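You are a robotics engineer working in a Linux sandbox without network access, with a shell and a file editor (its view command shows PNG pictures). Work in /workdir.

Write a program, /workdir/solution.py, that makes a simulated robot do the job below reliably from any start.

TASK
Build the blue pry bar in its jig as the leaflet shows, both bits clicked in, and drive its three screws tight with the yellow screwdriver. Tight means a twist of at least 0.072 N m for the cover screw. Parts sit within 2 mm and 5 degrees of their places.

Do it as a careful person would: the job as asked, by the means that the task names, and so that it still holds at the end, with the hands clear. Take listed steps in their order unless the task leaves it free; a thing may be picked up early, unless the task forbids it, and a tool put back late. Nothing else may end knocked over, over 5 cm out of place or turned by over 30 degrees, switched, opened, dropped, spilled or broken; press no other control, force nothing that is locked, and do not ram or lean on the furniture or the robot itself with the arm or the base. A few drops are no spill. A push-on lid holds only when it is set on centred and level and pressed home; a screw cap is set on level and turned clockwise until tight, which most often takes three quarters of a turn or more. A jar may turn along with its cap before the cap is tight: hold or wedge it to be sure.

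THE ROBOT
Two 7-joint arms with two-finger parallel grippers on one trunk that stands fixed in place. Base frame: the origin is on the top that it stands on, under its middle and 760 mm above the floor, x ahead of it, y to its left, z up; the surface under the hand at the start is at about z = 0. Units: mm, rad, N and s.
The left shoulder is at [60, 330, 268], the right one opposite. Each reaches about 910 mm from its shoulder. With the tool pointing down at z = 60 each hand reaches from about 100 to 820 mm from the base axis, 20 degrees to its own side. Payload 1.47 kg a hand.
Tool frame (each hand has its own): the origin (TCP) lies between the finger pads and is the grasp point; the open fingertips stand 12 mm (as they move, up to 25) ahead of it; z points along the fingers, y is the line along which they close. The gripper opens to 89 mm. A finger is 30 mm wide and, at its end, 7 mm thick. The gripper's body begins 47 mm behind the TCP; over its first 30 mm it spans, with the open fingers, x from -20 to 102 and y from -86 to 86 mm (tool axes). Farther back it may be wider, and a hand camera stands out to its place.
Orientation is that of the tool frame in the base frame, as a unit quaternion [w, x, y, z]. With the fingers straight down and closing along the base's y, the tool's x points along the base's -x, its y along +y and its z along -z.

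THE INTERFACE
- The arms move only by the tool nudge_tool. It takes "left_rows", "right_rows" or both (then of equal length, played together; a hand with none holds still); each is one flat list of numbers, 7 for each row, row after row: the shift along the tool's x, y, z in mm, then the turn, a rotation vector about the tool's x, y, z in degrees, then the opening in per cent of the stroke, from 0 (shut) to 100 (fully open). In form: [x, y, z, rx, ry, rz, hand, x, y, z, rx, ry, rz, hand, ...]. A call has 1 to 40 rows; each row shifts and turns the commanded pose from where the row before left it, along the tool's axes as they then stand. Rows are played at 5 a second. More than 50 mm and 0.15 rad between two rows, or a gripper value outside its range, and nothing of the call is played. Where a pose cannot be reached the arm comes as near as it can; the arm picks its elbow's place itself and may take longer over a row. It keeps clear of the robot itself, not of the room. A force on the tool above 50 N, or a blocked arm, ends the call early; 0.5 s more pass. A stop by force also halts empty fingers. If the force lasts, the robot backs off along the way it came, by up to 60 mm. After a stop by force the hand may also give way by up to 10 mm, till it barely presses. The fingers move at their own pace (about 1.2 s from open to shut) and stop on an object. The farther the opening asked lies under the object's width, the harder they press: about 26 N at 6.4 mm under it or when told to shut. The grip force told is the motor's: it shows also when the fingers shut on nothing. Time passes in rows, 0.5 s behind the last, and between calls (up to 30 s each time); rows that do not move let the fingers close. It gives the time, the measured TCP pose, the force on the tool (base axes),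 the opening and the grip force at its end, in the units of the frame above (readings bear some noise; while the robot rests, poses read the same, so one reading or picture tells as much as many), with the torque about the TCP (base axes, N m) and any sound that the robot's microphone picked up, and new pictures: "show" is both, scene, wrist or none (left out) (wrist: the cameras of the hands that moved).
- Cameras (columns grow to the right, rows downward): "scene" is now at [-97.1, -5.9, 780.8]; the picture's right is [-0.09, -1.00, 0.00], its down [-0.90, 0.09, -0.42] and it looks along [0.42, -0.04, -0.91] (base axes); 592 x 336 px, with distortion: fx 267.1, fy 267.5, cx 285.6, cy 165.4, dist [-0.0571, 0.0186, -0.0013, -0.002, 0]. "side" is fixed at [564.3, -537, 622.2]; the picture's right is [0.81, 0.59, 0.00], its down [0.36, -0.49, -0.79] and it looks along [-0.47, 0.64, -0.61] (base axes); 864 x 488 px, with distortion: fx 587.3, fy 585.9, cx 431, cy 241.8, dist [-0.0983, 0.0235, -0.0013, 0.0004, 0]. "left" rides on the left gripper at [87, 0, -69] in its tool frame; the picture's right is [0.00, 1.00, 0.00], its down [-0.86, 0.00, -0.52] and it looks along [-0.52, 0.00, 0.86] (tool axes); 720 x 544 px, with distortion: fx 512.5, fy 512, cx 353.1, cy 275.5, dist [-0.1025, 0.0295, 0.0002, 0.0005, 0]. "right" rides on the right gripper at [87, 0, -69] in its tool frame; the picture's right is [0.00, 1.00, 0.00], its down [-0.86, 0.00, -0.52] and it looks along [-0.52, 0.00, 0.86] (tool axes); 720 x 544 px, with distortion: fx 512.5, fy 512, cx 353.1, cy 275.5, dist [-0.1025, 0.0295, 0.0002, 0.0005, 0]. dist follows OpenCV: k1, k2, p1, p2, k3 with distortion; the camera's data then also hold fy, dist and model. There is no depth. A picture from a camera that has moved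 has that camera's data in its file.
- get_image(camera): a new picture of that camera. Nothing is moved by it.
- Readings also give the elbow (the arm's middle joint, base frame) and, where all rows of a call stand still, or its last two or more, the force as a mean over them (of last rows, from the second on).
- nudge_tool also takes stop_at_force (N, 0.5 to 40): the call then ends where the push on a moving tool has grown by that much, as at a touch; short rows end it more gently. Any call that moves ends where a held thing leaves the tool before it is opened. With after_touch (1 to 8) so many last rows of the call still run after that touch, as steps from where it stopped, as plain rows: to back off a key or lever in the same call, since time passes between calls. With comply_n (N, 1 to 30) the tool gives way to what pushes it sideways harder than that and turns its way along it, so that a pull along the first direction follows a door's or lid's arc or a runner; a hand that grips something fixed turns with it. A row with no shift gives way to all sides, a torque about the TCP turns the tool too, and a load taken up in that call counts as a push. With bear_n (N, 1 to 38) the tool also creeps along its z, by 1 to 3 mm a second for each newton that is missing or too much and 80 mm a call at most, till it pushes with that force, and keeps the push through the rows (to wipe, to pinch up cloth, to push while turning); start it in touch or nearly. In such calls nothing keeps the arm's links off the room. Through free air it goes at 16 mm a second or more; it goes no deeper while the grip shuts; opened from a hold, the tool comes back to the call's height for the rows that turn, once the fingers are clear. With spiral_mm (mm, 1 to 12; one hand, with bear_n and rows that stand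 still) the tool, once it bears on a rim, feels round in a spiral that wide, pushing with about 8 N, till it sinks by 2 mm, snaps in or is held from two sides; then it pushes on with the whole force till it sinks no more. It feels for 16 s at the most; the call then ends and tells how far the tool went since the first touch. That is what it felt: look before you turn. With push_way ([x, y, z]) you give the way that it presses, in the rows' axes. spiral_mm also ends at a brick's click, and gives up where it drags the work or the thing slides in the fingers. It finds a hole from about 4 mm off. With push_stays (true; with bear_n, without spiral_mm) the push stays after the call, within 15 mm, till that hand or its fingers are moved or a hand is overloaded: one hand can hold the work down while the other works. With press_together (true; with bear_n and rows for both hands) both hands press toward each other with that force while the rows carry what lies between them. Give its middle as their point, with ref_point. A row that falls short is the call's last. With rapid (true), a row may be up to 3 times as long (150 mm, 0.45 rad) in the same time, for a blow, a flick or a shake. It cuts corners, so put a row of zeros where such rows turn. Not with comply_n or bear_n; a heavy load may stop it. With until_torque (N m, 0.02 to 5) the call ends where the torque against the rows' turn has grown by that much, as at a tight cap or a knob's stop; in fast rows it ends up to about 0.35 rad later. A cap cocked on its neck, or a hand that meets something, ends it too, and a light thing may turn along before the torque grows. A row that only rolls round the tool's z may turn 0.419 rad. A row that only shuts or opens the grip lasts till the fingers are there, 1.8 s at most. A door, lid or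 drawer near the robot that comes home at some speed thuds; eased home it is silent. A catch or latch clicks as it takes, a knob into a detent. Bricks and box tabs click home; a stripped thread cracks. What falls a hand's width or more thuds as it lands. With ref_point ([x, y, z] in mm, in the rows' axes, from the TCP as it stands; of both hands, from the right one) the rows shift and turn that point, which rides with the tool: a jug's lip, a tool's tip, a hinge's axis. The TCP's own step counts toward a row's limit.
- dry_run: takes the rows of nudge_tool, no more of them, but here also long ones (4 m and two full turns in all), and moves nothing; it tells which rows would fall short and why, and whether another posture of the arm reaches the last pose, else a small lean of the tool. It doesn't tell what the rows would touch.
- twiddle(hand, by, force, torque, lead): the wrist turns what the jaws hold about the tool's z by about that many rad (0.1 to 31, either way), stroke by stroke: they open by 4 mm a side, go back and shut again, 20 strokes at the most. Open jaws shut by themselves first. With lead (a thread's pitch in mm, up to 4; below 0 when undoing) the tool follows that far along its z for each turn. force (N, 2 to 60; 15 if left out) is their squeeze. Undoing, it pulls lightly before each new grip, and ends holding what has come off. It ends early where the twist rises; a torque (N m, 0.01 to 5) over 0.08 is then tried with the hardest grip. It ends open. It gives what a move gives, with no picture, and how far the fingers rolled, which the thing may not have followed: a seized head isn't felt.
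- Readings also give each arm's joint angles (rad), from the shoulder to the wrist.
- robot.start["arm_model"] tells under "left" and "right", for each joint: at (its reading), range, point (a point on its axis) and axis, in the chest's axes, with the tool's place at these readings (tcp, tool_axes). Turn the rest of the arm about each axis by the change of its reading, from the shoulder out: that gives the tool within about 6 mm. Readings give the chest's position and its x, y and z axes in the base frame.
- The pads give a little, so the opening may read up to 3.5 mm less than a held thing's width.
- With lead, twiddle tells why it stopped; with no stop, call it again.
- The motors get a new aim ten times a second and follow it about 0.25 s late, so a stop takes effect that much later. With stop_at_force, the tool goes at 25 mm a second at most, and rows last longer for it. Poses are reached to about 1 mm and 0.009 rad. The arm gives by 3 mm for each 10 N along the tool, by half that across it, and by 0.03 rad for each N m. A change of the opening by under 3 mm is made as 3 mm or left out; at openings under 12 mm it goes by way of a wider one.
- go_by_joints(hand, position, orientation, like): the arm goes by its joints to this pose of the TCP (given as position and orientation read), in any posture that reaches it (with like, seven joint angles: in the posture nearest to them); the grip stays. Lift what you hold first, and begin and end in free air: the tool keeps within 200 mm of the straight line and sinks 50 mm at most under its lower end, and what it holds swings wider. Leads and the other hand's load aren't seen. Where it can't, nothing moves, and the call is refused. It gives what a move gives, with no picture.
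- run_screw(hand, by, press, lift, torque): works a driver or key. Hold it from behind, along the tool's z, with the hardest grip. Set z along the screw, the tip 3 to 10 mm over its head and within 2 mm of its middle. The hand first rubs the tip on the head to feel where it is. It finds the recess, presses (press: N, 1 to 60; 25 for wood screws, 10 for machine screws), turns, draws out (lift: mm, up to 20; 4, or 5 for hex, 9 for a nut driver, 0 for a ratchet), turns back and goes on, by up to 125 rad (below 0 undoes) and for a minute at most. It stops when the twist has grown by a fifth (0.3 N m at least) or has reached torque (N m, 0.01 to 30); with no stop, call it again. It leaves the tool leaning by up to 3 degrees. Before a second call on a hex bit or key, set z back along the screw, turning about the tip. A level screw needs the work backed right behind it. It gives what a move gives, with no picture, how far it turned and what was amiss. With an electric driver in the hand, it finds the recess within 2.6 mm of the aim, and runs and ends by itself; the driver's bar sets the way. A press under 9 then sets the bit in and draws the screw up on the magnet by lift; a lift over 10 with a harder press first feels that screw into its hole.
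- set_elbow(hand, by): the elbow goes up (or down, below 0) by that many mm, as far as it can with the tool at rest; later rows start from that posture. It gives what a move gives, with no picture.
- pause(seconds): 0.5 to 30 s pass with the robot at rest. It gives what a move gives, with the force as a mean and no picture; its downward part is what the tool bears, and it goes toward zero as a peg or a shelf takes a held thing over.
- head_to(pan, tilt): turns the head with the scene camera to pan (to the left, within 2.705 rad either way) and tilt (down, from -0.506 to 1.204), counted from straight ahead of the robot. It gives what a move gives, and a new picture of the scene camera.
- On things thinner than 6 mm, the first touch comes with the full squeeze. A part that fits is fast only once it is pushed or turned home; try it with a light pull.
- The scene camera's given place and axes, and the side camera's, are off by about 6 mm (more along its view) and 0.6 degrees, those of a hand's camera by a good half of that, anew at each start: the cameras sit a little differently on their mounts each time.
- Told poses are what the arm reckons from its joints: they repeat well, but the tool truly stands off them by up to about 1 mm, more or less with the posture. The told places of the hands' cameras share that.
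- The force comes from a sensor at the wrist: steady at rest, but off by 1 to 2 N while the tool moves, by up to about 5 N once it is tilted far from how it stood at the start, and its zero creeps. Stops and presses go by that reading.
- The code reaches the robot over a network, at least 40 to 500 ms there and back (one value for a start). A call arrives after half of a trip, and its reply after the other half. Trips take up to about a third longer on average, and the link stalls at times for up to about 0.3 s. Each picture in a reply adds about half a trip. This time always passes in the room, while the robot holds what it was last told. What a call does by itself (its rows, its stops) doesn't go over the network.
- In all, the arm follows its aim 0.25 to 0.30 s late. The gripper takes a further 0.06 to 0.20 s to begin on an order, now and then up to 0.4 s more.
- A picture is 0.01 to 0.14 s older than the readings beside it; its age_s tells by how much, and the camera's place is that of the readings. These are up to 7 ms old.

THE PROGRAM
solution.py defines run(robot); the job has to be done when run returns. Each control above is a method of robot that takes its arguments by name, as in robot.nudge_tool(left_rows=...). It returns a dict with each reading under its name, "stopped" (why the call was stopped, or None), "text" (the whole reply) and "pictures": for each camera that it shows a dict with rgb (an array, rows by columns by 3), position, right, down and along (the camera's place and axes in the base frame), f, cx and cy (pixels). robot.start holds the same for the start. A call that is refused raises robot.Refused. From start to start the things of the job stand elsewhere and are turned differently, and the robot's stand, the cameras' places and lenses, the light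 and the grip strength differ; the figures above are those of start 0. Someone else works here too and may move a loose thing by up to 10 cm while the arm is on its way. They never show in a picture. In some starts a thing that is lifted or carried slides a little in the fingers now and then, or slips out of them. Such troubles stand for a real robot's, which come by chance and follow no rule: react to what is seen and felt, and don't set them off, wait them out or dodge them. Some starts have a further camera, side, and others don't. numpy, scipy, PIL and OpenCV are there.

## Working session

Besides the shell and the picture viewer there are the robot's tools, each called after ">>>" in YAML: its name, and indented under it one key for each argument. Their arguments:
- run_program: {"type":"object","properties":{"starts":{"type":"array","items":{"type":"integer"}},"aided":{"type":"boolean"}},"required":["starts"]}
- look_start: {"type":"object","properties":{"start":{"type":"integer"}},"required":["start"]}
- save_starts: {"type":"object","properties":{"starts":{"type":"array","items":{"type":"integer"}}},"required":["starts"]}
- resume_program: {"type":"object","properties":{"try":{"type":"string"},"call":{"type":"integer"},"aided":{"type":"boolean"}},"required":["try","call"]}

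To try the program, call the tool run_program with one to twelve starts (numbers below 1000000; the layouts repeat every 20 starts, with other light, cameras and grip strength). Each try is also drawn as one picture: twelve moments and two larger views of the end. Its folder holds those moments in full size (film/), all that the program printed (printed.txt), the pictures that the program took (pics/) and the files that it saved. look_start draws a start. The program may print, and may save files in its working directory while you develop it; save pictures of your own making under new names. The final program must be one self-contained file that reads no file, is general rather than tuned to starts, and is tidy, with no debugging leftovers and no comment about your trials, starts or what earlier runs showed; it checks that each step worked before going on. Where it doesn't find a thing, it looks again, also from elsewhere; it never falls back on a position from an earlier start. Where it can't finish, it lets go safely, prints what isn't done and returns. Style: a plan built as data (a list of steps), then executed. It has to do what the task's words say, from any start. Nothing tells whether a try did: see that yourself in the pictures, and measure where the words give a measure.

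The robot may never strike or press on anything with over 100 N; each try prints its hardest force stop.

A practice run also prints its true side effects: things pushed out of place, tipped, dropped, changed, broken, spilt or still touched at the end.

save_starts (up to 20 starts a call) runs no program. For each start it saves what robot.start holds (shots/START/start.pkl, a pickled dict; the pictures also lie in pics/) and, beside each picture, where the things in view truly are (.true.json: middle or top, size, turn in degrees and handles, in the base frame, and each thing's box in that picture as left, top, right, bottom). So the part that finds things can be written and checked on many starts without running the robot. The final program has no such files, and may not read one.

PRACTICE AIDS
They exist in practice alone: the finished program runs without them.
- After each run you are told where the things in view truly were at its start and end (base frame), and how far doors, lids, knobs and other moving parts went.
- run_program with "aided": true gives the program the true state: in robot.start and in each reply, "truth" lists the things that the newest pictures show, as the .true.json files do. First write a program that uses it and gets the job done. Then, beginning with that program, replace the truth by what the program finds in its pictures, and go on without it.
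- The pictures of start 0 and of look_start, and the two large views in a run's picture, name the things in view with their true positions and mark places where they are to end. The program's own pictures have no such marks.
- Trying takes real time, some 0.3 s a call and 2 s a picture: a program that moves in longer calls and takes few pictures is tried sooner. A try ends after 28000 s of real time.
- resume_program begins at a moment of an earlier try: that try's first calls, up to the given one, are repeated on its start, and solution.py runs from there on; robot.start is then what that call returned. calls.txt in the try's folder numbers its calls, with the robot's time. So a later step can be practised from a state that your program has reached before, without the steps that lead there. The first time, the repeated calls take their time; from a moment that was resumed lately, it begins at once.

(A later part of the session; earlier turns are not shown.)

```bash
cd /workdir/dev && cat m_head.py m_shapes.py m_vision.py
```

```text
import copy
from collections import Counter, namedtuple
from functools import lru_cache
from itertools import product

import cv2
import numpy as np
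from scipy.spatial import ConvexHull
from scipy.spatial.transform import Rotation


# ---------------------------------------------------------------- poses (4 x 4 matrices; mm and degrees)

def rot(axis, degrees):
    return Rotation.from_euler(axis, degrees, degrees=True).as_matrix()


def turn(vector):
    """The rotation matrix of a rotation vector in degrees."""
    return Rotation.from_rotvec(np.array(vector, float), degrees=True).as_matrix()


def turn_of(R):
    return Rotation.from_matrix(R).as_rotvec(degrees=True)


def pose(p=(0, 0, 0), R=None):
    T = np.eye(4)
    T[:3, 3] = p
    if R is not None:
        T[:3, :3] = R
    return T


def flat(x, y, z, yaw=0.):
    return pose((x, y, z), rot('z', yaw))


def inv(T):
    return pose(-T[:3, :3].T @ T[:3, 3], T[:3, :3].T)


def carry(T, points):
    return np.asarray(points, float) @ T[:3, :3].T + T[:3, 3]


def raised(T, dz):
    return pose((0, 0, dz)) @ T


def norm(v):
    return np.linalg.norm(v, axis=-1)


def unit(v):
    v = np.asarray(v, float)
    return v / np.maximum(norm(v), 1e-9)[..., None]


def wrap(degrees):
    return (degrees + 180.) % 360. - 180.


def bearing(v):
    return float(np.degrees(np.arctan2(v[1], v[0])))


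def angle(a, b):
    return float(np.degrees(np.arccos(np.clip(unit(a) @ unit(b), -1, 1))))


def steps(reach, step):
    """Evenly spaced values from -reach to reach, 0 among them."""
    n = int(np.ceil(reach / step))
    return np.arange(-n, n + 1) * float(step)


UP = np.array([0., 0., 1.])


# ---------------------------------------------------------------- what the things look like

class Shape:
    """A thing as a camera sees it: points on its edges, convex solids that hide edges, and spots of known colour.

    An edge row holds a point, a tangent, the normals of its two faces, and whether it shows as a line when both
    faces are in view. Otherwise it shows only as an outline.
    """

    def __init__(self):
        self.edges = np.zeros((0, 13))
        self.solids = []
        self.corners = np.zeros((0, 3))
        self.spots = []

    def line(self, a, b, n1=UP, n2=UP, mark=True, step=2.):
        a, b = np.array(a, float), np.array(b, float)
        n = max(1, int(norm(b - a) / step))
        points = a + np.outer((np.arange(n) + .5) / n, b - a)
        rest = np.tile([*unit(b - a), *unit(n1), *unit(n2), mark], (n, 1))
        self.edges = np.vstack([self.edges, np.c_[points, rest]])

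    def outline(self, ring, z, mark=False, step=2.):
        """The rim of a level face that lies on the left of the ring."""
        for a, b in zip(ring, [*ring[1:], ring[0]]):
            out = np.array([b[1] - a[1], a[0] - b[0], 0.])
            self.line((*a, z), (*b, z), UP, unit(out) - .03 * UP, mark, step)

    def circle(self, x, y, z, r, n=16):
        for a in np.arange(n) * 2 * np.pi / n:
            c, s = np.cos(a), np.sin(a)
            self.edges = np.vstack([self.edges, [x + r * c, y + r * s, z, -s, c, 0, *UP, *UP, 1]])

    def solid(self, points):
        points = np.array(points, float)
        self.solids.append(np.unique(ConvexHull(points).equations.round(5), axis=0))
        self.corners = np.vstack([self.corners, points])

    def prism(self, ring, low, high):
        self.solid([(*p, z) for p in ring for z in (low, high)])

    def lathe(self, profile, place=np.eye(4), sides=24, marks=(), facets=False, step=2., section=1.):
        """A body turned about the z of place; profile is a list of (z, radius), marks the z of visible rings."""
        a = np.arange(sides) * 2 * np.pi / sides
        u, v = section * np.cos(a), section * np.sin(a)
        rings = np.array([carry(place, np.c_[r * u, r * v, np.full(sides, z)]) for z, r in profile])
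        faces = unit(np.cross(np.roll(rings[:-1], -1, 1) - rings[:-1], rings[1:] - rings[:-1]))
        cap = np.tile(place[:3, 2], (1, sides, 1))
        faces = np.concatenate([-cap, faces, cap])
        for i, (z, _) in enumerate(profile):
            for j in range(sides):
                self.line(rings[i, j], rings[i, (j + 1) % sides], faces[i, j], faces[i + 1, j], z in marks, step)
                if i:
                    self.line(rings[i - 1, j], rings[i, j], faces[i, j - 1], faces[i, j], facets, step)
        for i in range(len(profile) - 1):
            self.solid(rings[i:i + 2].reshape(-1, 3))

    def add(self, other, T):
        """Takes in the edges and solids of another shape that stands at T."""
        turned = (other.edges[:, 3:12].reshape(-1, 3) @ T[:3, :3].T).reshape(-1, 9)
        self.edges = np.vstack([self.edges, np.c_[carry(T, other.edges[:, :3]), turned, other.edges[:, 12]]])
        self.solids += [planes @ inv(T) for planes in other.solids]
        self.corners = np.vstack([self.corners, carry(T, other.corners)])

    def paint(self, colour, xs, ys, z):
        """Spots that have this colour; 'not blue' and the like for spots that do not."""
        self.spots.append((colour, np.array([(x, y, z) for x in xs for y in ys], float)))


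def box(x0, x1, y0, y1):
    return [(x0, y0), (x1, y0), (x1, y1), (x0, y1)]


ALONG_X = pose(R=rot('y', 90) @ rot('z', 90))

# The three plates share one frame: x runs to the pry tip, z = 0 is the underside.
SCREW_HOLES = (-65.5, -11.5, 70.5)
PINS = (-54.5, 60.)
POCKETS = (10., 40.)
DRIVER_LENGTH = 204.
NOTCH = [(-44.6, -11), (-44.2, -9.2), (-46, -7.7), (-44.6, -5.8), (-39.2, -4.1), (-36, -4.4), (-25.3, -11)]
NOSE = [(73.6, -11), (79.5, -6.1), (79.5, 6.1), (73.6, 11)]


def blue_plate(cover):
    s, top = Shape(), 3 if cover else 4
    s.outline([(-79.5, -11), *NOTCH, *NOSE, (-79.5, 11)], top)
    for x in SCREW_HOLES:
        s.circle(x, 0, top, 2.9 if cover else 2.35)
    s.paint('blue', np.arange(-74, 71, 12), [7.5], top)
    s.paint('blue', [-74, -62, -50, *np.arange(-20, 71, 12)], [-7.5], top)
    s.paint('not blue', [-40, -36], [-8.5], top)
    s.paint('not blue', np.arange(-70, 71, 20), [-16, 16], top)
    s.paint('not blue', [-84, 84], [-6, 0, 6], top)
    s.paint('not blue' if cover else 'blue', np.arange(0, 51, 10), [0], top)
    if cover:
        for part in (box(-79.5, -4.6, -4, 11), box(-25, 73.6, -11, -4.8), box(-5, 73.6, 4.8, 11), box(54.6, 79.5, -6, 6)):
            s.prism(part, 0, top)
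        s.outline(box(-4.6, 54.6, -4.8, 4.8)[::-1], top, mark=True)
        for x in PINS:
            s.circle(x, 0, top, 2., 12)
    else:
        s.prism(box(-79.5, 73.6, -4, 11), 0, top)
        s.prism(box(-25, 73.6, -11, 0), 0, top)
        for x in PINS:
            s.lathe([(top, 1.5), (12.5, 1.5), (15.3, .8)], pose((x, 0, 0)), sides=12)
    return s


def core():
    s = Shape()
    ring = [(-79.4, -11), *NOTCH, (87.1, -11), (87.1, 11), (-79.4, 11)]
    s.outline(ring, 6)
    s.edges = s.edges[s.edges[:, 0] < 87]
    s.line((87.1, -11, 6), (87.1, 11, 6))
    s.line((106.5, -10.7, 1), (106.5, 10.7, 1))
    for y in (-1, 1):
        s.line((87.1, 11 * y, 6), (106.5, 10.7 * y, 1), UP, (0, y, 0), False)
    s.prism(box(-79.4, 87.1, -4, 11), 0, 6)
    s.prism(box(-25, 87.1, -11, 0), 0, 6)
    s.solid([(x, y, z) for x, h in ((87.1, 6), (106.5, 1)) for y in (-10.7, 10.7) for z in (0, h)])
    for x in SCREW_HOLES:
        s.circle(x, 0, 6, 2.9)
    for x in PINS:
        s.circle(x, 0, 6, 2., 12)
    for x, colour in zip(POCKETS, ('red', 'green')):
        s.outline(box(x - 14, x + 14, -4.3, 4.3)[::-1], 6)
        for y in (-7.6, 7.6):
            s.circle(x, y, 6, 1.9, 12)
        s.paint(colour, [x], [-7.6, 7.6], 6)
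    s.paint('grey', [-74, -48, -30, -20, 25, 65, 80], [-2, 7], 6)
    return s


def clip():
    """Its origin is under its pin hole."""
    s = Shape()
    back = [(-17.9, 1.2), (4.7, 1.2), (9., 5.8), (26.5, 5.8), (32.3, 1.3), (35., 2.8)]
    for (x0, z0), (x1, z1) in zip(back, back[1:]):
        top = (z0 - z1, 0, x1 - x0)
        s.solid([(x, y, z - d) for x, z in ((x0, z0), (x1, z1)) for y in (-5.9, 5.9) for d in (0, 1.2)])
        s.line((x0, -5.9, z0), (x0, 5.9, z0), top, top, step=1.5)
        for y in (-5.9, 5.9):
            s.line((x0, y, z0), (x1, y, z1), top, (0, y, 0), step=1.5)
    s.line((35, -5.9, 2.8), (35, 5.9, 2.8), step=1.5)
    s.circle(-11, 0, 1.2, 2.95)
    s.circle(0, 0, 1.2, 2., 12)
    s.paint('gold', [-16, -5.5, 3], [-4, 4], 1.2)
    s.paint('gold', [12, 18, 24], [-3.5, 0, 3.5], 5.8)
    s.paint('not gold', [-12, 0, 12, 24], [-9, 9], 1.2)
    return s


def bit(colour):
    """Its origin is the middle of its axis; x runs to its tip."""
    s = Shape()
    s.lathe([(-12.4, 3.2), (-11.8, 3.67), (-5.7, 3.67), (-.4, 3.67)], ALONG_X, 6, (-12.4, -5.7, -.4), True, 1.)
    if colour == 'red':
        s.solid([(x, y, z * h) for x, h in ((0, 2.4), (12.5, .4)) for y in (-2.2, 2.2) for z in (-1, 1)])
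        s.line((12.5, -2.9, .4), (12.5, 2.9, .4), step=1.)
        for y in (-2.95, 2.95):
            s.line((0, y, 0), (12.5, y, .4), step=1.)
    else:
        s.lathe([(0, 2.95), (7.8, 2.95), (12.5, .4)], ALONG_X, step=1.)
    s.paint(colour, [-4.4, -3, -1.7], [-2, 0, 2], 2.8)
    s.paint('not ' + colour, [-9, 3], [-2, 0, 2], 2.8)
    s.paint('grey', [-10, -8, 2, 4, 6, 8, 10], [0], 2.4)
    return s


def screw(whole):
    """Its origin is the end of its shank; z runs to its head."""
    s = Shape()
    s.lathe([(11, 4.45), (14.2, 4.45), (15.3, 4.15), (16, 3.65)], marks=(16,), step=1.)
    s.circle(0, 0, 16, 2.7, 24)
    if whole:
        s.lathe([(0, 2.), (.7, 2.4), (11, 2.4)], step=.6)
        s.paint('grey', [-2.4, 2.4], [-2.4, 2.4], 16)
    return s


def jig():
    """Its origin is on the bench under its middle; x runs the way its arrow points."""
    s = Shape()
    s.outline(box(-109.7, 109.7, -32.8, 32.8), 16, step=3.)
    s.outline(box(-92.7, 65.8, -7.85, 7.85), 22.2, mark=True)
    s.outline([(84.2, -8.05), (102.2, 0), (84.2, 8.05)], 16, mark=True, step=1.5)
    s.prism(box(-110, 110, -33, 33), 0, 16)
    s.prism(box(-92.7, 65.8, -7.85, 7.85), 16, 22)
    for x, y, top, r in [(x, y, 29.3, 1.4) for x, y in (*box(-75.9, 40.1, -14.5, 14.5), (-96.4, 0))] + [(69.5, 0, 25.6, 1.8)]:
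        s.lathe([(16, 3), (top - 3.5, 3), (top, r)], pose((x, y, 0)), sides=12, marks=(top,), step=3.)
    s.paint('yellow', [88, 92], [-2.5, 0, 2.5], 16)
    s.paint('not yellow', [88, 96], [-12, 12], 16)
    s.paint('grey', np.arange(-100, 101, 25), [-28, 26], 16)
    return s


def board():
    """Its origin is on the bench under its middle; x runs along the row of small parts, toward the screws' tubes."""
    s = Shape()
    s.outline(box(-115, 115, -85, 85), 8, step=4.)
    s.prism(box(-115, 115, -85, 85), 0, 8)
    rests = [(x, y, 4, 15, 19) for x in (-66, 54) for y in (-21, 21, 63)]
    for x, y, dx, dy, top in rests + [(-75, -63, 29, 4, 16), (-22, -63, 8.5, 3, 16), (11.5, -63, 8.5, 3, 16)]:
        s.outline(box(x - dx, x + dx, y - dy, y + dy), 16, step=3.)
        s.prism(box(x - dx, x + dx, y - dy, y + dy), 8, 16)
        for side in (-1, 1) if top > 16 else ():
            s.prism(box(x - dx, x + dx, y + 12 * side, y + dy * side), 16, top)
    for x in (44, 72, 100):
        s.lathe([(8, 4), (22, 4)], pose((x, -63, 0)), sides=12, marks=(22,), step=3.)
    s.paint('wood', np.arange(-108, 109, 36), [-78, -44, 0, 80], 8)
    s.paint('not wood', np.arange(-108, 109, 36), [-94, 94], 8)
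    s.paint('not wood', [-124, 124], np.arange(-75, 76, 30), 8)
    return s


def screwdriver():
    """Its origin is the middle of its butt; x runs to its tip. The handle is a rounded square."""
    s = Shape()
    s.lathe([(104, 2.8), (200, 2.8), (DRIVER_LENGTH, .5)], ALONG_X, sides=16)
    a = np.arange(24) * np.pi / 12
    section = 1 - .037 * np.cos(a) + .022 * np.sin(a) + .035 * np.cos(2 * a) - .044 * np.cos(4 * a) + .023 * np.sin(4 * a)
    handle = [(0, 3.7), (1.2, 9.4), (3.8, 13.3), (8.6, 16.3), (17.4, 16.3), (41, 16.1), (54, 16), (66.2, 14.7),
              (78.5, 12.2), (85.2, 12.4), (94.2, 13.3), (99.2, 12.3), (102, 10), (102.9, 3.1)]
    s.lathe(handle, ALONG_X, marks=(17.4, 78.5), step=3., section=section)
    s.paint('yellow', [7, 13, 85, 92, 99], [-7, 0, 7], 10)
    s.paint('not yellow', [25, 40, 55, 70, 112], [-7, 7], 10)
    return s


def driver_tip():
    """The outline of the screwdriver's end for the hand that holds it; its origin is the point, its axes the tool's."""
    s = Shape()
    for side in (-1, 1):
        s.line((0, 2.9 * side, -24), (0, 2.9 * side, -5), (1, 0, 0), (1, 0, 0), step=1.5)
        s.line((-1, 2.5 * side, 0), (-.5, .9 * side, 0), (1, 0, 0), (1, 0, 0), step=.2)
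    return s


def finger_reach(gap):
    """How far the fingertips stand ahead of the TCP at this opening."""
    return float(np.interp(gap, [0, 20, 32, 45, 67, 89], [25, 25.2, 24.8, 23.6, 19.3, 12]))


def fingers(gap):
    """Both fingers in the tool frame, with the edges that show as their outline in the hand's own camera."""
    s = Shape()
    tip = finger_reach(gap)
    for side in (-1, 1):
        s.prism(box(-15.5, 15.5, side * gap / 2, side * (gap / 2 + 8)), -60, tip + .5)
        s.prism(box(-15.5, 15.5, side * gap / 2, side * (gap / 2 + 10)), -60, tip - 17)
        for ends in ([(-9, 0, -1.7), (9, 0, -1.7)], [(-14.35, 0, -7), (-14.43, 0, -32)], [(13, 3, .45), (13, 6, .45)],
                     [(15, 7.52, -5), (15, 7.52, -15)], [(15, 8.46, -22), (15, 8.57, -36)]):
            s.line(*[(x, side * (gap / 2 + y), tip + z) for x, y, z in ends], (1, 0, 0), (1, 0, 0), step=.8)
    return s


SHAPES = {'jig': jig(), 'board': board(), 'screwdriver': screwdriver(), 'tip': driver_tip(),
          'back plate': blue_plate(False), 'core': core(),
          'cover plate': blue_plate(True), 'clip': clip(), 'red bit': bit('red'), 'green bit': bit('green'),
          'screw': screw(True), 'head': screw(False)}


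# ---------------------------------------------------------------- fitting shapes to pictures

def moved(T, x):
    """T shifted by x[:3] and turned by x[3:], both along its own axes."""
    return T @ pose(x[:3], turn(x[3:6]))


def pick(image, uv):
    """The image's values at these pixel places."""
    grid = uv.reshape(-1, uv.shape[-2], 2).astype(np.float32)
    rows = [cv2.remap(image, g[..., 0], g[..., 1], cv2.INTER_LINEAR) for g in np.array_split(grid, 1 + len(grid) // 30000)]
    return np.concatenate(rows).reshape(uv.shape[:-1] + image.shape[2:])


class View:
    """One picture of a hand's camera, with the poses of the camera and of the tool."""

    def __init__(self, picture, tool, gap, mount, tint):
        self.rgb, self.tool, self.gap, self.tint = picture['rgb'], tool, gap, tint
        self.camera = tool @ mount
        self.focus = np.array([picture['f'], picture.get('fy', picture['f'])], float)
        self.centre = np.array([picture['cx'], picture['cy']], float)
        self.dist = np.array(picture.get('dist', np.zeros(5)), float)
        self.size = np.array(self.rgb.shape[1::-1])
        self.smooth = cv2.GaussianBlur(self.rgb.astype(np.float32), (0, 0), .7)
        self.blinds = [(fingers(gap), tool)]
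        self.cache = {}

    def project(self, points, camera=None):
        q = carry(inv(self.camera if camera is None else camera), points)
        x, y = (np.clip(q[..., i] / np.maximum(q[..., 2], 1e-3), -1.5, 1.5) for i in (0, 1))
        k1, k2, p1, p2, k3 = self.dist
        r = x * x + y * y
        g = 1 + r * (k1 + r * (k2 + r * k3))
        bent = np.stack([x * g + 2 * p1 * x * y + p2 * (r + 2 * x * x), y * g + p1 * (r + 2 * y * y) + 2 * p2 * x * y], -1)
        return bent * self.focus + self.centre

    def sees(self, points, others=(), slack=.35):
        """Which points lie in the picture with neither a finger nor one of the other (shape, pose) before them."""
        uv = self.project(points)
        seen = ((uv > 4) & (uv < self.size - 5)).all(-1)
        for shape, T in [*self.blinds, *others]:
            start, eye = carry(inv(T), points), carry(inv(T), self.camera[:3, 3])
            for planes in shape.solids:
                height = start @ planes[:, :3].T + planes[:, 3]
                rate = eye @ planes[:, :3].T + planes[:, 3] - height
                cross = -(height + slack) / np.where(abs(rate) < 1e-9, 1e-9, rate)
                enter = np.where(rate <= -1e-9, cross, 0).max(1).clip(0)
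                leave = np.where(rate > -1e-9, cross, 1).min(1)
                seen &= leave <= enter
        return seen

    def edges(self, shape, T, others=()):
        """The points and tangents, in the shape's frame, of the edges that show when it stands at T."""
        e = shape.edges
        sight = unit(carry(inv(T), self.camera[:3, 3]) - e[:, :3])
        a, b = (sight * e[:, 6:9]).sum(1) > 0, (sight * e[:, 9:12]).sum(1) > 0
        e = e[((a != b) | (a & b & (e[:, 12] > 0))) & (abs((sight * e[:, 3:6]).sum(1)) < .97)]
        if len(e):
            e = e[self.sees(carry(T, e[:, :3]), [(shape, T), *others])]
        return e[:, :3], e[:, 3:6]

    def normals(self, T, points, tangents):
        uv = self.project(carry(T, points))
        along = unit(self.project(carry(T, points + .1 * tangents)) - uv)
        return uv, np.c_[-along[:, 1], along[:, 0]]

    def seek(self, uv, normals, reach):
        """How far along each normal the picture's nearest strong edge lies, and how strong it is."""
        s = steps(reach + 1, .5)
        line = uv[:, None] + normals[:, None] * s[None, :, None]
        across = np.c_[normals[:, 1], -normals[:, 0]][:, None]
        profile = sum(pick(self.smooth, line + k * across) for k in (-1, 0, 1)) / 3
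        slope = norm(profile[:, 2:] - profile[:, :-2]) / np.sqrt(profile[:, 1:-1].mean(2) + 20) * 11
        peak = (slope[:, 1:-1] >= slope[:, :-2]) & (slope[:, 1:-1] > slope[:, 2:])
        worth = peak * np.sqrt(slope[:, 1:-1]) * np.exp(-.6 * (s[2:-2] / reach) ** 2)
        i, n = worth.argmax(1) + 1, np.arange(len(uv))
        a, b, c = slope[n, i - 1], slope[n, i], slope[n, i + 1]
        return s[i + 1] + (.25 * (a - c) / np.minimum(a - 2 * b + c, -1e-6)).clip(-.5, .5), b * peak.any(1)

    def edge_maps(self, spread):
        """For eight ways that an edge may face, how clearly there is one within so many pixels (0 to 255)."""
        if spread not in self.cache:
            self.cache[spread] = edge_maps(self.smooth, spread)
        return self.cache[spread]

    def colour_map(self, colour):
        if colour not in self.cache:
            self.cache.update(colours(self.smooth, self.tint))
            self.cache.setdefault('new', self.cache['grey'])
        return self.cache[colour]

    def open_pixels(self):
        """Where no finger is in the way."""
        if 'open' not in self.cache:
            mask = np.pad(np.ones(self.size[::-1] - 8, np.uint8), 4)
            for shape, T in self.blinds:
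                for side in (-1, 1):
                    corners = shape.corners[shape.corners[:, 1] * side > 0]
                    corners = np.c_[corners[:, :2], corners[:, 2].clip(-45)]
                    cv2.fillConvexPoly(mask, cv2.convexHull(self.project(carry(T, corners)).astype(np.int32)), 0)
            self.cache['open'] = mask
        return self.cache['open']

    def search(self, shape, T, offsets, spread, others=()):
        """Of the poses that these offsets make of T, the one whose edges match best, and its score."""
        points, tangents = self.edges(shape, T, others)
        if len(points) < 8:
            return T, 0.
        keep = np.unique(np.linspace(0, len(points) - 1, 160).astype(int))
        points, tangents = points[keep], tangents[keep]
        way = facing(self.normals(T, points, tangents)[1])
        offsets = np.array(offsets, float)
        shifted = np.einsum('kij,nj->kni', turn(offsets[:, 3:]), points) + offsets[:, None, :3]
        uv = np.rint(self.project(carry(T, shifted))).astype(int).clip(0, self.size - 1)
        score = self.edge_maps(spread)[way, uv[..., 1], uv[..., 0]].mean(1) / 255
        return moved(T, offsets[score.argmax()]), float(score.max())


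def facing(normals):
    return np.rint(np.arctan2(normals[:, 1], normals[:, 0]) / np.pi * 8).astype(int) % 8


def edge_maps(image, spread):
    gx, gy = (cv2.Sobel(image, cv2.CV_32F, *d, scale=1 / 8) for d in ((1, 0), (0, 1)))
    gain = 121 / (image.mean(2) + 20)
    xx, xy, yy = ((a * b).sum(2) * gain for a, b in ((gx, gx), (gx, gy), (gy, gy)))
    strength = np.sqrt(xx + yy) + 1e-6
    crest = (strength / cv2.dilate(strength, np.ones((3, 3), np.uint8))) ** 2
    level = strength ** 2 / (strength ** 2 + 9 ** 2) * crest
    maps = []
    for a in np.arange(8) * np.pi / 8:
        agree = ((xx - yy) * np.cos(2 * a) + 2 * xy * np.sin(2 * a)) / strength ** 2
        m = (level * agree.clip(0) ** 2).astype(np.float32)
        if spread:
            disc = cv2.getStructuringElement(cv2.MORPH_ELLIPSE, (2 * spread + 1,) * 2)
            m = cv2.GaussianBlur(cv2.dilate(m, disc), (0, 0), .5 * spread)
        maps.append(np.uint8(255 * m))
    return np.array(maps)


def offsets(*ranges):
    """All combinations of (reach, step) along x, y, z and about x, y, z; None stands for no change."""
    axes = [steps(*r) if r else [0.] for r in ranges]
    return np.stack(np.meshgrid(*axes, indexing='ij'), -1).reshape(-1, 6)


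def solve(residuals, x, sigma, width, rounds=4):
    """Robust Gauss-Newton with a prior of zero mean and these standard deviations on x."""
    for _ in range(rounds):
        r = residuals(x)
        J = np.array([(residuals(x + 1e-3 * d) - r) / 1e-3 for d in np.eye(len(x))]).T
        w = 1 / (1 + (r / width) ** 2) ** 2 / (3 * width) ** 2
        H = J.T @ (J * w[:, None]) + np.diag(sigma ** -2.)
        x = x - np.linalg.solve(H, J.T @ (w * r) + x / sigma ** 2)
    return x


def matches(view, shape, T, reach, others=()):
    """Edge points of the shape at T with the places and normals of the picture's edges next to them."""
    points, tangents = view.edges(shape, T, others)
    if not len(points):
        return points, np.zeros((0, 2)), np.zeros((0, 2)), np.zeros(0)
    uv, normals = view.normals(T, points, tangents)
    away, strength = view.seek(uv, normals, reach)
    found = strength > 7
    return points[found], (uv + normals * away[:, None])[found], normals[found], np.where(found, away, np.inf)


def refine(views, shape, T, sigma, others=(), reaches=(4, 3, 2, 2), start=None):
    """The pose near T that fits the pictures best, and the share of its edges that the last one shows there."""
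    x = np.zeros(6)
    if start is not None:
        D = inv(T) @ start
        x = np.r_[D[:3, 3], turn_of(D[:3, :3])]
    for reach in reaches:
        found = [(view, *matches(view, shape, moved(T, x), reach, others)[:3]) for view in views]
        if len(found[-1][1]) < 8:
            return T, 0.

        def residuals(x):
            at = moved(T, x)
            return np.concatenate([((view.project(carry(at, points)) - uv) * normals).sum(1)
                                   for view, points, uv, normals in found])
        x = solve(residuals, x, np.array(sigma, float), max(.7, reach / 2.5))
    away = matches(views[-1], shape, moved(T, x), 2, others)[3]
    return moved(T, x), float((abs(away) < 1).sum() / (len(away) + 5))


def calibrate(views):
    """The camera's true pose on its hand, from the outline of the open fingers, and how well that was seen."""
    view = copy.copy(views[0])
    view.smooth, view.cache, view.blinds = np.max([v.smooth for v in views], 0), {}, []
    outline = fingers(view.gap)
    outline.solids = []
    T = view.search(outline, view.tool, offsets(*[(12, 1.2)] * 3, None, None, None), 4)[0]
    T, share = refine([view], outline, T, (5, 5, 5, .2, .2, .2), reaches=(6, 4, 3, 2, 2))
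    return inv(T) @ view.camera, share
```

```bash
cd /workdir/dev && cat m_find.py m_fallen.py
```

```text
# ---------------------------------------------------------------- finding things

def ramp(v, low, high):
    return ((v - low) / (high - low)).clip(0, 1)


def hues(rgb, tint):
    """Red over green, yellow over blue, and how much yellower than halfway from wood to brass the pixels are."""
    r, g, b = np.moveaxis(np.log(rgb + 4), -1, 0)
    rosy, warm = r - g - tint[0], (r + g) / 2 - b - tint[1]
    return rosy, warm, .36 * np.tanh(warm / .92) - rosy


def tint_of(views):
    """The camera's colour cast, from pictures of the dark bench with the wooden board on it."""
    rgb = np.vstack([v.smooth[:340:3, ::3].reshape(-1, 3) for v in views])
    tint = np.median(hues(rgb, (.1, .2))[:2], 1)
    rosy, warm, brassy = hues(rgb, tint)
    wood = (warm > .4) & (abs(brassy + .05) < .13) & (rgb.max(1) > 100)
    if wood.sum() > 300:
        tint[0] -= np.median(brassy[wood]) + .05
    return tint


def colours(rgb, tint):
    """For each colour's name, how well these pixels show it (0 to 1)."""
    rosy, warm, brassy = hues(rgb, tint)
    lit = ramp(rgb.max(-1), 30, 55)
    return {'blue': lit * ramp(-warm, .15, .35) * ramp(-rosy, .08, .22),
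            'red': lit * ramp(rosy - .5 * warm, .1, .25) * ramp(rosy, .1, .25),
            'green': lit * ramp(-rosy, .06, .16) * ramp(warm, -.2, -.05),
            'yellow': lit * ramp(warm, .35, .6) * ramp(brassy, .03, .08) * ramp(rosy, -.17, -.07),
            'gold': lit * ramp(warm, .15, .35) * ramp(brassy, -.035, .015) * ramp(rosy, -.15, -.05),
            'wood': lit * ramp(warm, .25, .45) * ramp(-brassy, -.04, 0) * ramp(brassy, -.25, -.17),
            'grey': ramp(rgb.max(-1), 50, 85) * ramp(-abs(warm), -.45, -.25) * ramp(-abs(rosy), -.25, -.15)}


def agreement(shares, names):
    """One score from the shares of each group of spots that show their colour."""
    weights = np.array([.4 if name.startswith('not') else 1. for name in names])
    return np.exp(np.tensordot(weights / weights.sum(), np.log(.1 + .9 * np.array(shares)), 1))


def colour_score(view, shape, T, others=()):
    shares = []
    for name, spots in shape.spots:
        points = carry(T, spots)
        has = colours(pick(view.smooth, view.project(points)[None])[0], view.tint)[name.split()[-1]]
        shares.append(np.where(view.sees(points, others), 1 - has if name.startswith('not') else has, .5).mean())
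    return float(agreement(shares, [name for name, _ in shape.spots]))


def plan_view(view, area, z, grain):
    """The picture as seen from straight above on the level z: places, pixels, and which of them are in view."""
    x0, x1, y0, y1 = area
    places = np.stack(np.broadcast_arrays(np.arange(x0, x1, grain)[:, None], np.arange(y0, y1, grain), z), -1)
    coarse = places[::4, ::4]
    seen = view.sees(coarse.reshape(-1, 3)).reshape(coarse.shape[:2]).repeat(4, 0).repeat(4, 1)
    return places, pick(view.smooth, view.project(places)), seen[:places.shape[0], :places.shape[1]]


def distinct(ranked, count, gap, twist=25):
    """The first so many of these (score, pose) that are not near a better one."""
    kept = []
    for score, T in ranked:
        if all(norm((T - K)[:2, 3]) > gap or angle(T[:3, 0], K[:3, 0]) > twist for _, K in kept):
            kept.append((score, T))
            if len(kept) == count:
                break
    return kept


def by_colour(view, shape, area, level, count):
    """Level poses at which the shape's colours and outline match the picture best."""
    names, spots = zip(*shape.spots)
    reach = norm(np.vstack(spots)[:, :2]).max()
    grain, anchor = (1. if reach > 40 else .5), spots[0][len(spots[0]) // 2]
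    places, rgb, seen = plan_view(view, area, level + anchor[2], grain)
    maps, rim = colours(rgb, view.tint), int(2.2 * reach / grain) + 20
    stride = 3 if names[0] == 'blue' else 2
    seeds = np.argwhere((maps[names[0]] * seen)[::stride, ::stride] > .4) * stride
    maps = {name: np.pad(np.where(seen, maps[name.split()[-1]], .5), rim, constant_values=.5) for name in set(names)}
    yaws = np.arange(0, 360, np.degrees(2.5 * grain / reach))

    def cells(seeds, points, yaw):
        return tuple((seeds[:, None] + rim + np.rint(((points - anchor) @ rot('z', yaw).T)[:, :2] / grain).astype(int)).T)
    scores = np.zeros((len(yaws), len(seeds)))
    for i, yaw in enumerate(yaws):
        shares = [maps[name][cells(seeds, points, yaw)].mean(0) for name, points in shape.spots]
        scores[i] = agreement([1 - has if name.startswith('not') else has for name, has in zip(names, shares)], names)
    outline = shape.edges[(abs(shape.edges[:, 2] - anchor[2]) < 3) & (abs(shape.edges[:, 5]) < .3)]
    outline = outline[::1 + len(outline) // 80]
    edges = np.pad(np.where(seen, edge_maps(rgb, 2) / np.float32(255), .3), ((0, 0), (rim, rim), (rim, rim)), constant_values=.3)
    scores *= scores > .45
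    for i, yaw in enumerate(yaws):
        likely = scores[i].nonzero()[0]
        ways = facing((outline[:, 3:6] @ rot('z', yaw).T)[:, :2] * (1, -1))
        scores[i, likely] *= .3 + edges[(ways[:, None], *cells(seeds[likely], outline[:, :3], yaw))].mean(0)
    best = zip(*np.unravel_index(np.argsort(-scores, None)[:1500], scores.shape))
    return distinct(((scores[i, j], flat(*places[tuple(seeds[j])], yaws[i]) @ pose(-anchor)) for i, j in best if scores[i, j]), count, 6)


def settle(view, shape, T, others=(), slack=4., depth=8.):
    """Fits the shape to the picture from a rough pose; gives a score and the pose."""
    centre = shape.corners.mean(0)
    reach = norm(shape.corners - centre).max()
    sight = view.camera[:3, 3] - carry(T, centre)
    pixel = norm(sight) / view.focus[0]
    spread = int(np.clip(round(slack / pixel / 3), 1, 4))
    step = 1.3 * spread * pixel
    swing = np.degrees(step / reach)
    grid = offsets((slack, step), (slack, step), None, None, None, (min(3 * swing, 12), swing))
    stride = step * norm(sight) / reach
    tries = [view.search(shape, pose(unit(sight) * d) @ T, grid, spread, others)
             for d in (steps(depth, stride) if depth > stride / 2 else [0])]
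    start = max(tries, key=lambda t: t[1])[0]
    T, share = refine([view], shape, start, (5, 5, 3, 1.5, 1.5, 5), others, (spread + 2, 3, 2, 2))
    return share * colour_score(view, shape, T, others), T


def adjusted(views, shape, T):
    """The level pose near T that these close pictures show, or T if they show too little of the shape."""
    start = views[-1].search(shape, T, offsets((4, .7), (4, .7), None, None, None, None), 2)[0]
    near, share = refine(views, shape, T, (2, 2, .5, .05, .05, .5), start=start)
    return near if share > .35 else T


def find_shape(view, shape, area, levels, others=()):
    """Poses that the shape may have in the picture, as (score, pose), the best first."""
    rough = [T for z in levels for _, T in by_colour(view, shape, area, z, 5)]
    return distinct(sorted((settle(view, shape, T, others) for T in rough), key=lambda t: -t[0]), 4, 6)


def find_heads(view, area, levels):
    """Bright, grey discs of the size of a screw's head, as (score, pose) with the head at each of these levels."""
    eye, z = view.camera[:3, 3], np.median(levels)
    grain = max(.3, .6 * (eye[2] - z) / view.focus[0])
    places, rgb, seen = plan_view(view, area, z, grain)
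    light = np.log(rgb[..., 2] + 15)
    grey = colours(rgb, view.tint)['grey'].astype(np.float32)
    inner, outer = (cv2.blur(light, (int(width / grain) | 1,) * 2) for width in (6, 13))
    seeds = np.argwhere(seen & (inner > outer + .02))
    if not len(seeds):
        return []

    def ring(image, radius):
        a = np.arange(16) * np.pi / 8
        return pick(image, seeds[:, None, ::-1] + radius / grain * np.c_[np.cos(a), np.sin(a)]).T
    rim, ground = np.maximum(ring(light, 3.1), ring(light, 3.7)), np.minimum(ring(light, 4.7), ring(light, 5.3))
    step = (rim - ground).mean(0)
    even = ramp(step / (rim.std(0) + .02), 1, 7) * ramp(step / (rim.std(0) + ground.std(0) + .03), .5, 3.5)
    recess = ramp(rim.mean(0) - np.sort(ring(light, 1.9), 0)[:5].mean(0), -.12, .1)
    score = np.zeros_like(light)
    score[tuple(seeds.T)] = np.sqrt(even) * recess * ring(grey, 3.2).mean(0)
    peaks = np.argwhere((score == cv2.dilate(score, np.ones((11, 11), np.uint8))) & (score > .15))
    peaks = peaks[np.argsort(-score[tuple(peaks.T)])[:14]]
    return [(float(score[i, j]), pose(eye + (places[i, j] - eye) * (level - eye[2]) / (z - eye[2]) - 16 * UP))
            for i, j in peaks for level in levels]


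def find_board(views, area):
    """The wooden board's score and pose, from where its colour ends."""
    plans = [plan_view(view, area, 8, 3.) for view in views]
    wood = np.max([colours(rgb, view.tint)['wood'] * seen for view, (_, rgb, seen) in zip(views, plans)], 0)
    grid, yaws = offsets((165, 3), (165, 3), None, None, None, None)[:, :3], range(0, 180, 3)
    outside = [(abs(grid @ rot('z', yaw))[:, :2] - (115, 85)).max(1).reshape(111, 111) for yaw in yaws]
    scores = np.array([cv2.filter2D(wood, -1, np.float32((d < 0) * (d > -15)) - .5 * ((d > 0) & (d < 15))) for d in outside])
    k, i, j = np.unravel_index(scores.argmax(), scores.shape)
    T = flat(*plans[0][0][i, j, :2], 0, yaws[k])
    view = min(views, key=lambda view: norm(view.project(T[:3, 3]) - view.centre))
    return max((settle(view, SHAPES['board'], T @ flat(0, 0, 0, a), slack=6, depth=0) for a in (0, 180)), key=lambda f: f[0])


def bare_bench(views, area):
    """A function that gives how far a point lies from any broad patch that is brighter than the bench in all pictures."""
    plans = [plan_view(view, area, 8, 2.) for view in views]
    light = np.min([np.where(seen, rgb.max(2), 255) for _, rgb, seen in plans], 0)
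    taken = cv2.morphologyEx(np.uint8(light > 1.8 * np.percentile(light, 30)), cv2.MORPH_OPEN, np.ones((5, 5), np.uint8))
    distance = 2 * cv2.distanceTransform(1 - taken, cv2.DIST_L2, 3)
    return lambda p: distance[tuple(np.clip((p[:2] - area[::2]) // 2, 0, np.array(taken.shape) - 1).astype(int))]


def find_leaflet(views):
    """The x at which the bright leaflet rises behind the work."""
    plans = [plan_view(view, (270, 460, -190, 30), 0, 2.) for view in views]
    light = np.min([np.where(seen, rgb.mean(2), 255) for _, rgb, seen in plans], 0)
    level = np.log(np.percentile(light, 10, axis=1) + 10)
    rise = level[4:] - level[:-4]
    return float(plans[0][0][3 + np.argmax(rise > .65 * rise.max()), 0, 0])


def band_shift(view, colour, T):
    """How far along its axis a bit lies from T, by its coloured band; and how plainly that shows."""
    xs = steps(14, .1)
    points = carry(T, [[(x - 3.05, y, 3.2) for x in xs] for y in steps(1.4, .7)])
    r, g, b = np.log(pick(view.smooth, view.project(points)).mean(0) + 6).T
    hue = r - g if colour == 'red' else g - (r + b) / 2
    plain = np.convolve(hue, np.r_[[-1 / 50] * 25, [1 / 53] * 53, [-1 / 50] * 25], 'valid')
    return float(xs[51 + plain.argmax()]), float(plain.max())


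def colour_middle(view, colour, T, reach, ys):
    """Where along the x of T the middle of a patch of this colour lies."""
    xs = steps(reach, .1)
    points = carry(T, [[(x, y, 0) for x in xs] for y in ys])
    has = colours(pick(view.smooth, view.project(points)), view.tint)[colour].sum(0)
    return float(has @ xs / (has.sum() + 1e-6))


# ---------------------------------------------------------------- finding a thing that lies anyhow

def loose(kind, middle, thickness=0, tilts=()):
    """The thing's shape with the edges of its underside.

    middle is a frame in it whose x runs along it; tilts are that axis's angles to the vertical on level ground.
    """
    s = copy.deepcopy(SHAPES[kind])
    s.middle = pose(middle, rot('y', -90) if kind == 'screw' else None)
    s.length, s.width = np.ptp(carry(inv(s.middle), s.corners), axis=0)[:2]
    s.round, s.tilts = not thickness, tilts
    e = s.edges[(s.edges[:, 2] <= thickness) | (kind == 'clip')] * (1, 1, 1, 1, 1, 1, 1, 1, -1, 1, 1, -1, 1)
    e[:, 2] -= thickness if kind == 'clip' else e[:, 2]
    if s.round:
        s.spots = [(colour, np.unique(spots * abs(s.middle[:3, 0]), axis=0)) for colour, spots in s.spots]
    else:
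        s.edges = np.vstack([s.edges, e[(kind != 'core') | (abs(e[:, 0] - 25) > 30) | (abs(e[:, 1]) > 10)]])
    if kind == 'core':
        s.spots = s.spots[::-1]
    if kind == 'screw':
        s.spots = [(colour, np.outer((2, 5, 8, 12, 14.5), UP)) for colour in ('new', 'grey')]
    s.points = s.edges[np.random.default_rng(0).permutation(len(s.edges))[:700], :3]
    return s


LOOSE = {'back plate': loose('back plate', (0, 0, 2), 4), 'core': loose('core', (8, 0, 3), 6),
         'cover plate': loose('cover plate', (0, 0, 1.5), 3), 'clip': loose('clip', (8, 0, 3), 1.2),
         'red bit': loose('red bit', (-2, 0, 0), 0, (0, 90)), 'green bit': loose('green bit', (-2, 0, 0), 0, (0, 90)),
         'screw': loose('screw', (0, 0, 9), 0, (0, 79.5, 180)), 'screwdriver': loose('screwdriver', (60, 0, 0))}


class Ground:
    """The height of some (shape, pose) over each square mm of the bench, which ends at x = limit."""

    CORNER = np.array([0, -700])

    def __init__(self, things, limit):
        self.heights, self.limit = np.zeros((600, 1300), np.float32), limit
        for shape, T in things:
            (x0, y0), (x1, y1) = self.cells(np.percentile(carry(T, shape.corners), (0, 100), axis=0)).T
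            patch = self.heights[x0:x1 + 1, y0:y1 + 1]
            xy = np.moveaxis(np.mgrid[x0:x1 + 1, y0:y1 + 1], 0, -1) + self.CORNER
            for planes in shape.solids:
                planes = planes @ inv(T)
                rise = np.where(abs(planes[:, 2]) < 1e-6, 1e-6, planes[:, 2])
                z = -(xy @ planes[:, :2].T + planes[:, 3]) / rise
                top = z[..., rise > 0].min(-1)
                np.maximum(patch, top * (top > z[..., rise < 0].max(-1)), out=patch)
        self.lowest, self.highest = (f(self.heights, np.ones((7, 7), np.uint8)) for f in (cv2.erode, cv2.dilate))

    def cells(self, points):
        return np.moveaxis(np.rint(points[..., :2] - self.CORNER).astype(int).clip(0, (599, 1299)), -1, 0)

    def clearance(self, points, heights=None):
        """How far the lowest of these points stands over the ground."""
        return (points[..., 2] - (self.heights if heights is None else heights)[tuple(self.cells(points))]).min(-1)

    def bears(self, shape, R, p):
        """How well the shape rests on the ground in these poses, neither sunk into it, afloat nor about to topple."""
        points = shape.points[:50] @ R.transpose(0, 2, 1) + p[:, None]
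        off = self.clearance(points, self.highest).clip(0) - self.clearance(points, self.lowest).clip(None, 0)
        tilt = np.degrees(np.arccos((R[:, 2] @ shape.middle[:3, 0]).clip(-1, 1)))
        steady = np.exp(-(abs(tilt[:, None] - shape.tilts).min(1) / 8) ** 2) if shape.tilts else 1
        cells = tuple(self.cells(points))
        propped = .4 + .3 * ramp((self.highest[cells] - self.lowest[cells]).max(1), 1, 4)
        touching = .4 + .6 * np.exp(-(off / (2.5 + shape.length / 10)) ** 2)
        return touching * (propped + (1 - propped) * steady) * (points[..., 0].mean(1) < self.limit)


def changes(view, earlier):
    """How plainly each pixel differs from an earlier picture that was taken from the same place (0 to 1)."""
    ground = carry(view.camera, offsets((.5, .1), (.4, .1), None, None, None, None)[:, :3] + UP) - view.camera[:3, 3]
    ground = view.camera[:3, 3] + ground * (10 - view.camera[2, 3]) / ground[:, 2:]
    warp = cv2.findHomography(earlier.project(ground), view.project(ground))[0]
    then = cv2.warpPerspective(earlier.smooth, warp, view.rgb.shape[1::-1], borderMode=cv2.BORDER_REPLICATE)
    now, then = (np.sqrt(cv2.GaussianBlur(image, (0, 0), .8) + 10) for image in (view.smooth, then))
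    then *= np.median(now / then, (0, 1))
    beyond = np.maximum(now - cv2.dilate(then, None), cv2.erode(then, None) - now).clip(0)
    return cv2.dilate(ramp(norm(beyond), .5, 1.5), None)


def at_pixels(image, view, points):
    uv = np.rint(view.project(points)).astype(int).clip(0, view.size - 1)
    return image[uv[..., 1], uv[..., 0]]


def voted(views, score, centres, batch=1000):
    """For each of these points, the mean of score(view, indices) over the pictures that show it."""
    total, count = np.zeros((2, len(centres)))
    for view in views:
        for first in range(0, len(centres), batch):
            seen = first + at_pixels(view.open_pixels(), view, centres[first:first + batch]).nonzero()[0]
            if len(seen):
                total[seen] += np.sqrt(score(view, seen).clip(0))
                count[seen] += 1
    return (total / (count + .25)) ** 2


def colour_votes(views, shape, R, p):
    def score(view, k):
        shares = []
        for name, spots in shape.spots:
            points = spots[::1 + len(spots) // 9] @ R[k].transpose(0, 2, 1) + p[k, None]
            has = at_pixels(view.colour_map(name.split()[-1]), view, points).mean(1)
            if name in ('red', 'green') and not shape.round:
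                has[R[k, 2, 2] < 0] = .6
            shares.append(1 - has if name.startswith('not') else has)
        names = [name for name, _ in shape.spots]
        return np.sqrt(np.min([has for name, has in zip(names, shares) if name == names[0]], 0) * agreement(shares, names))
    return voted(views, score, p + R @ shape.middle[:3, 3], 5000)


def edge_votes(views, shape, R, p, blur):
    edges = shape.edges[np.random.default_rng(0).permutation(len(shape.edges))[:400]]
    middles = p + R @ shape.middle[:3, 3]
    middle = np.median(middles, 0)

    def score(view, k):
        eye = np.einsum('kji,kj->ki', R[k], view.camera[:3, 3] - p[k])
        a, b = (eye @ n.T >= (edges[:, :3] * n).sum(1) for n in (edges[:, 6:9], edges[:, 9:12]))
        i, j = ((a != b) | (a & b & (edges[:, 12] > 0))).nonzero()
        points, tangents = np.einsum('nij,nkj->kni', R[k[i]], edges[j, :6].reshape(-1, 2, 3))
        uv = view.project(p[k[i]] + points)
        way = facing((view.project(p[k[i]] + points + .1 * tangents) - uv)[:, ::-1] * (-1, 1))
        u, v = np.rint(uv).astype(int).clip(0, view.size - 1).T
        pixel = norm(view.camera[:3, 3] - middle) / view.focus[0]
        maps = view.edge_maps(int(np.clip(round(blur / pixel), 1, 6)))
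        value = maps[way, v, u] / 255 - maps[(way + 4) % 8, v, u] / 510
        return np.bincount(i, value, len(k)) / (np.bincount(i, minlength=len(k)) + 3)
    return voted(views, score, middles)


def evolve(views, shape, R, p, ground):
    """Scores these poses, varies the best of each kind and scores again, ever more finely; gives (score, pose)."""
    rng, (along, middle) = np.random.default_rng(0), shape.middle[:3, [0, 3]].T
    swing = 115 / np.where(abs(along) > .5, shape.width, shape.length)
    for blur in np.sqrt(shape.length / 16) * np.array([1.3, 1.1, .9, .7, .6, .5, .4, .3]):
        order = np.argsort(-edge_votes(views, shape, R, p, blur) * colour_votes(views, shape, R, p) * ground.bears(shape, R, p))
        kinds = np.c_[3 * (p + R @ middle) / shape.length, 1.5 * R @ along, R[:, 2, 2] * (not shape.round)]
        counts, best = {}, []
        for k in order[:6000]:
            key = tuple(np.rint(kinds[k]))
            counts[key] = counts.get(key, 0) + 1
            if counts[key] <= 8 and len(best) < 250:
                best.append((counts[key], k))
        leaders = [pose(p[k], R[k]) for count, k in best if count == 1]
        R, p = (a[[k for _, k in best]].repeat(16, 0) for a in (R, p))
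        noise = rng.normal(0, blur, (len(p), 6)) * (rng.random((len(p), 6)) < .6)
        noise[::16] = 0
        varied = R @ turn(noise[:, 3:] * swing)
        R, p = varied, p + 1.3 * noise[:, :3] + (R - varied) @ middle
    flips = [] if shape.round else [shape.middle @ pose(R=rot(axis, 180)) @ inv(shape.middle) for axis in 'xyz']
    leaders = leaders[:14] + [T @ flip for T in leaders[:2] for flip in flips]
    return sorted((fitted(views, shape, T, np.r_[2, 2, 2, swing.clip(0, 2)], ground) for T in leaders), key=lambda f: -f[0])


def fitted(views, shape, T, sigma, ground):
    """The pose near T that fits those of the pictures that show it, with its score."""
    views = [view for view in views if view.sees(carry(T, shape.middle[None, :3, 3]))[0]]
    T = refine(views, shape, T, sigma, reaches=(3, 2, 2))[0] if views else T

    def share(view, _):
        away = matches(view, shape, T, 2)[3]
        return np.array([(abs(away) < 1.2).sum() / (len(away) + 5)])
    R, p = T[None, :3, :3], T[None, :3, 3]
    score = voted(views, share, p + R @ shape.middle[:3, 3]) * colour_votes(views, shape, R, p) * ground.bears(shape, R, p)
    return float(score[0]), T


def rummage(views, shape, area, ground, count=150000):
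    """Poses of any tilt that the thing may have in these pictures, as (score, pose), the best first."""
    rng, (colour, spots) = np.random.default_rng(0), shape.spots[0]
    cells = np.stack(np.meshgrid(np.arange(*area[:2], 2.), np.arange(*area[2:], 2.), np.arange(2, 56, 3.)), -1).reshape(-1, 3)
    cells = cells[abs(ground.clearance(cells[:, None], ground.lowest) - 18) < 22]
    likely = voted(views, lambda view, k: at_pixels(view.colour_map(colour), view, cells[k]), cells, 20000) ** 5 + 1e-12
    angles = rng.uniform(0, 360, count), rng.normal(0, 1200 / shape.length, count), rng.uniform(0, 360, count)
    R = Rotation.from_euler('xyz', np.transpose(angles), degrees=True).as_matrix() @ shape.middle[:3, :3].T
    p = cells[rng.choice(len(cells), count, p=likely / likely.sum())] + rng.uniform(-1, 1, (count, 3))
    p -= np.einsum('kij,kj->ki', R, spots[rng.integers(len(spots), size=count)])
    scores = [colour_votes(views, shape, *some) * ground.bears(shape, *some) for some in zip(np.split(R, 10), np.split(p, 10))]
    best = np.argsort(-np.concatenate(scores))[:count // 5]
    return evolve(views, shape, R[best], p[best], ground)
```

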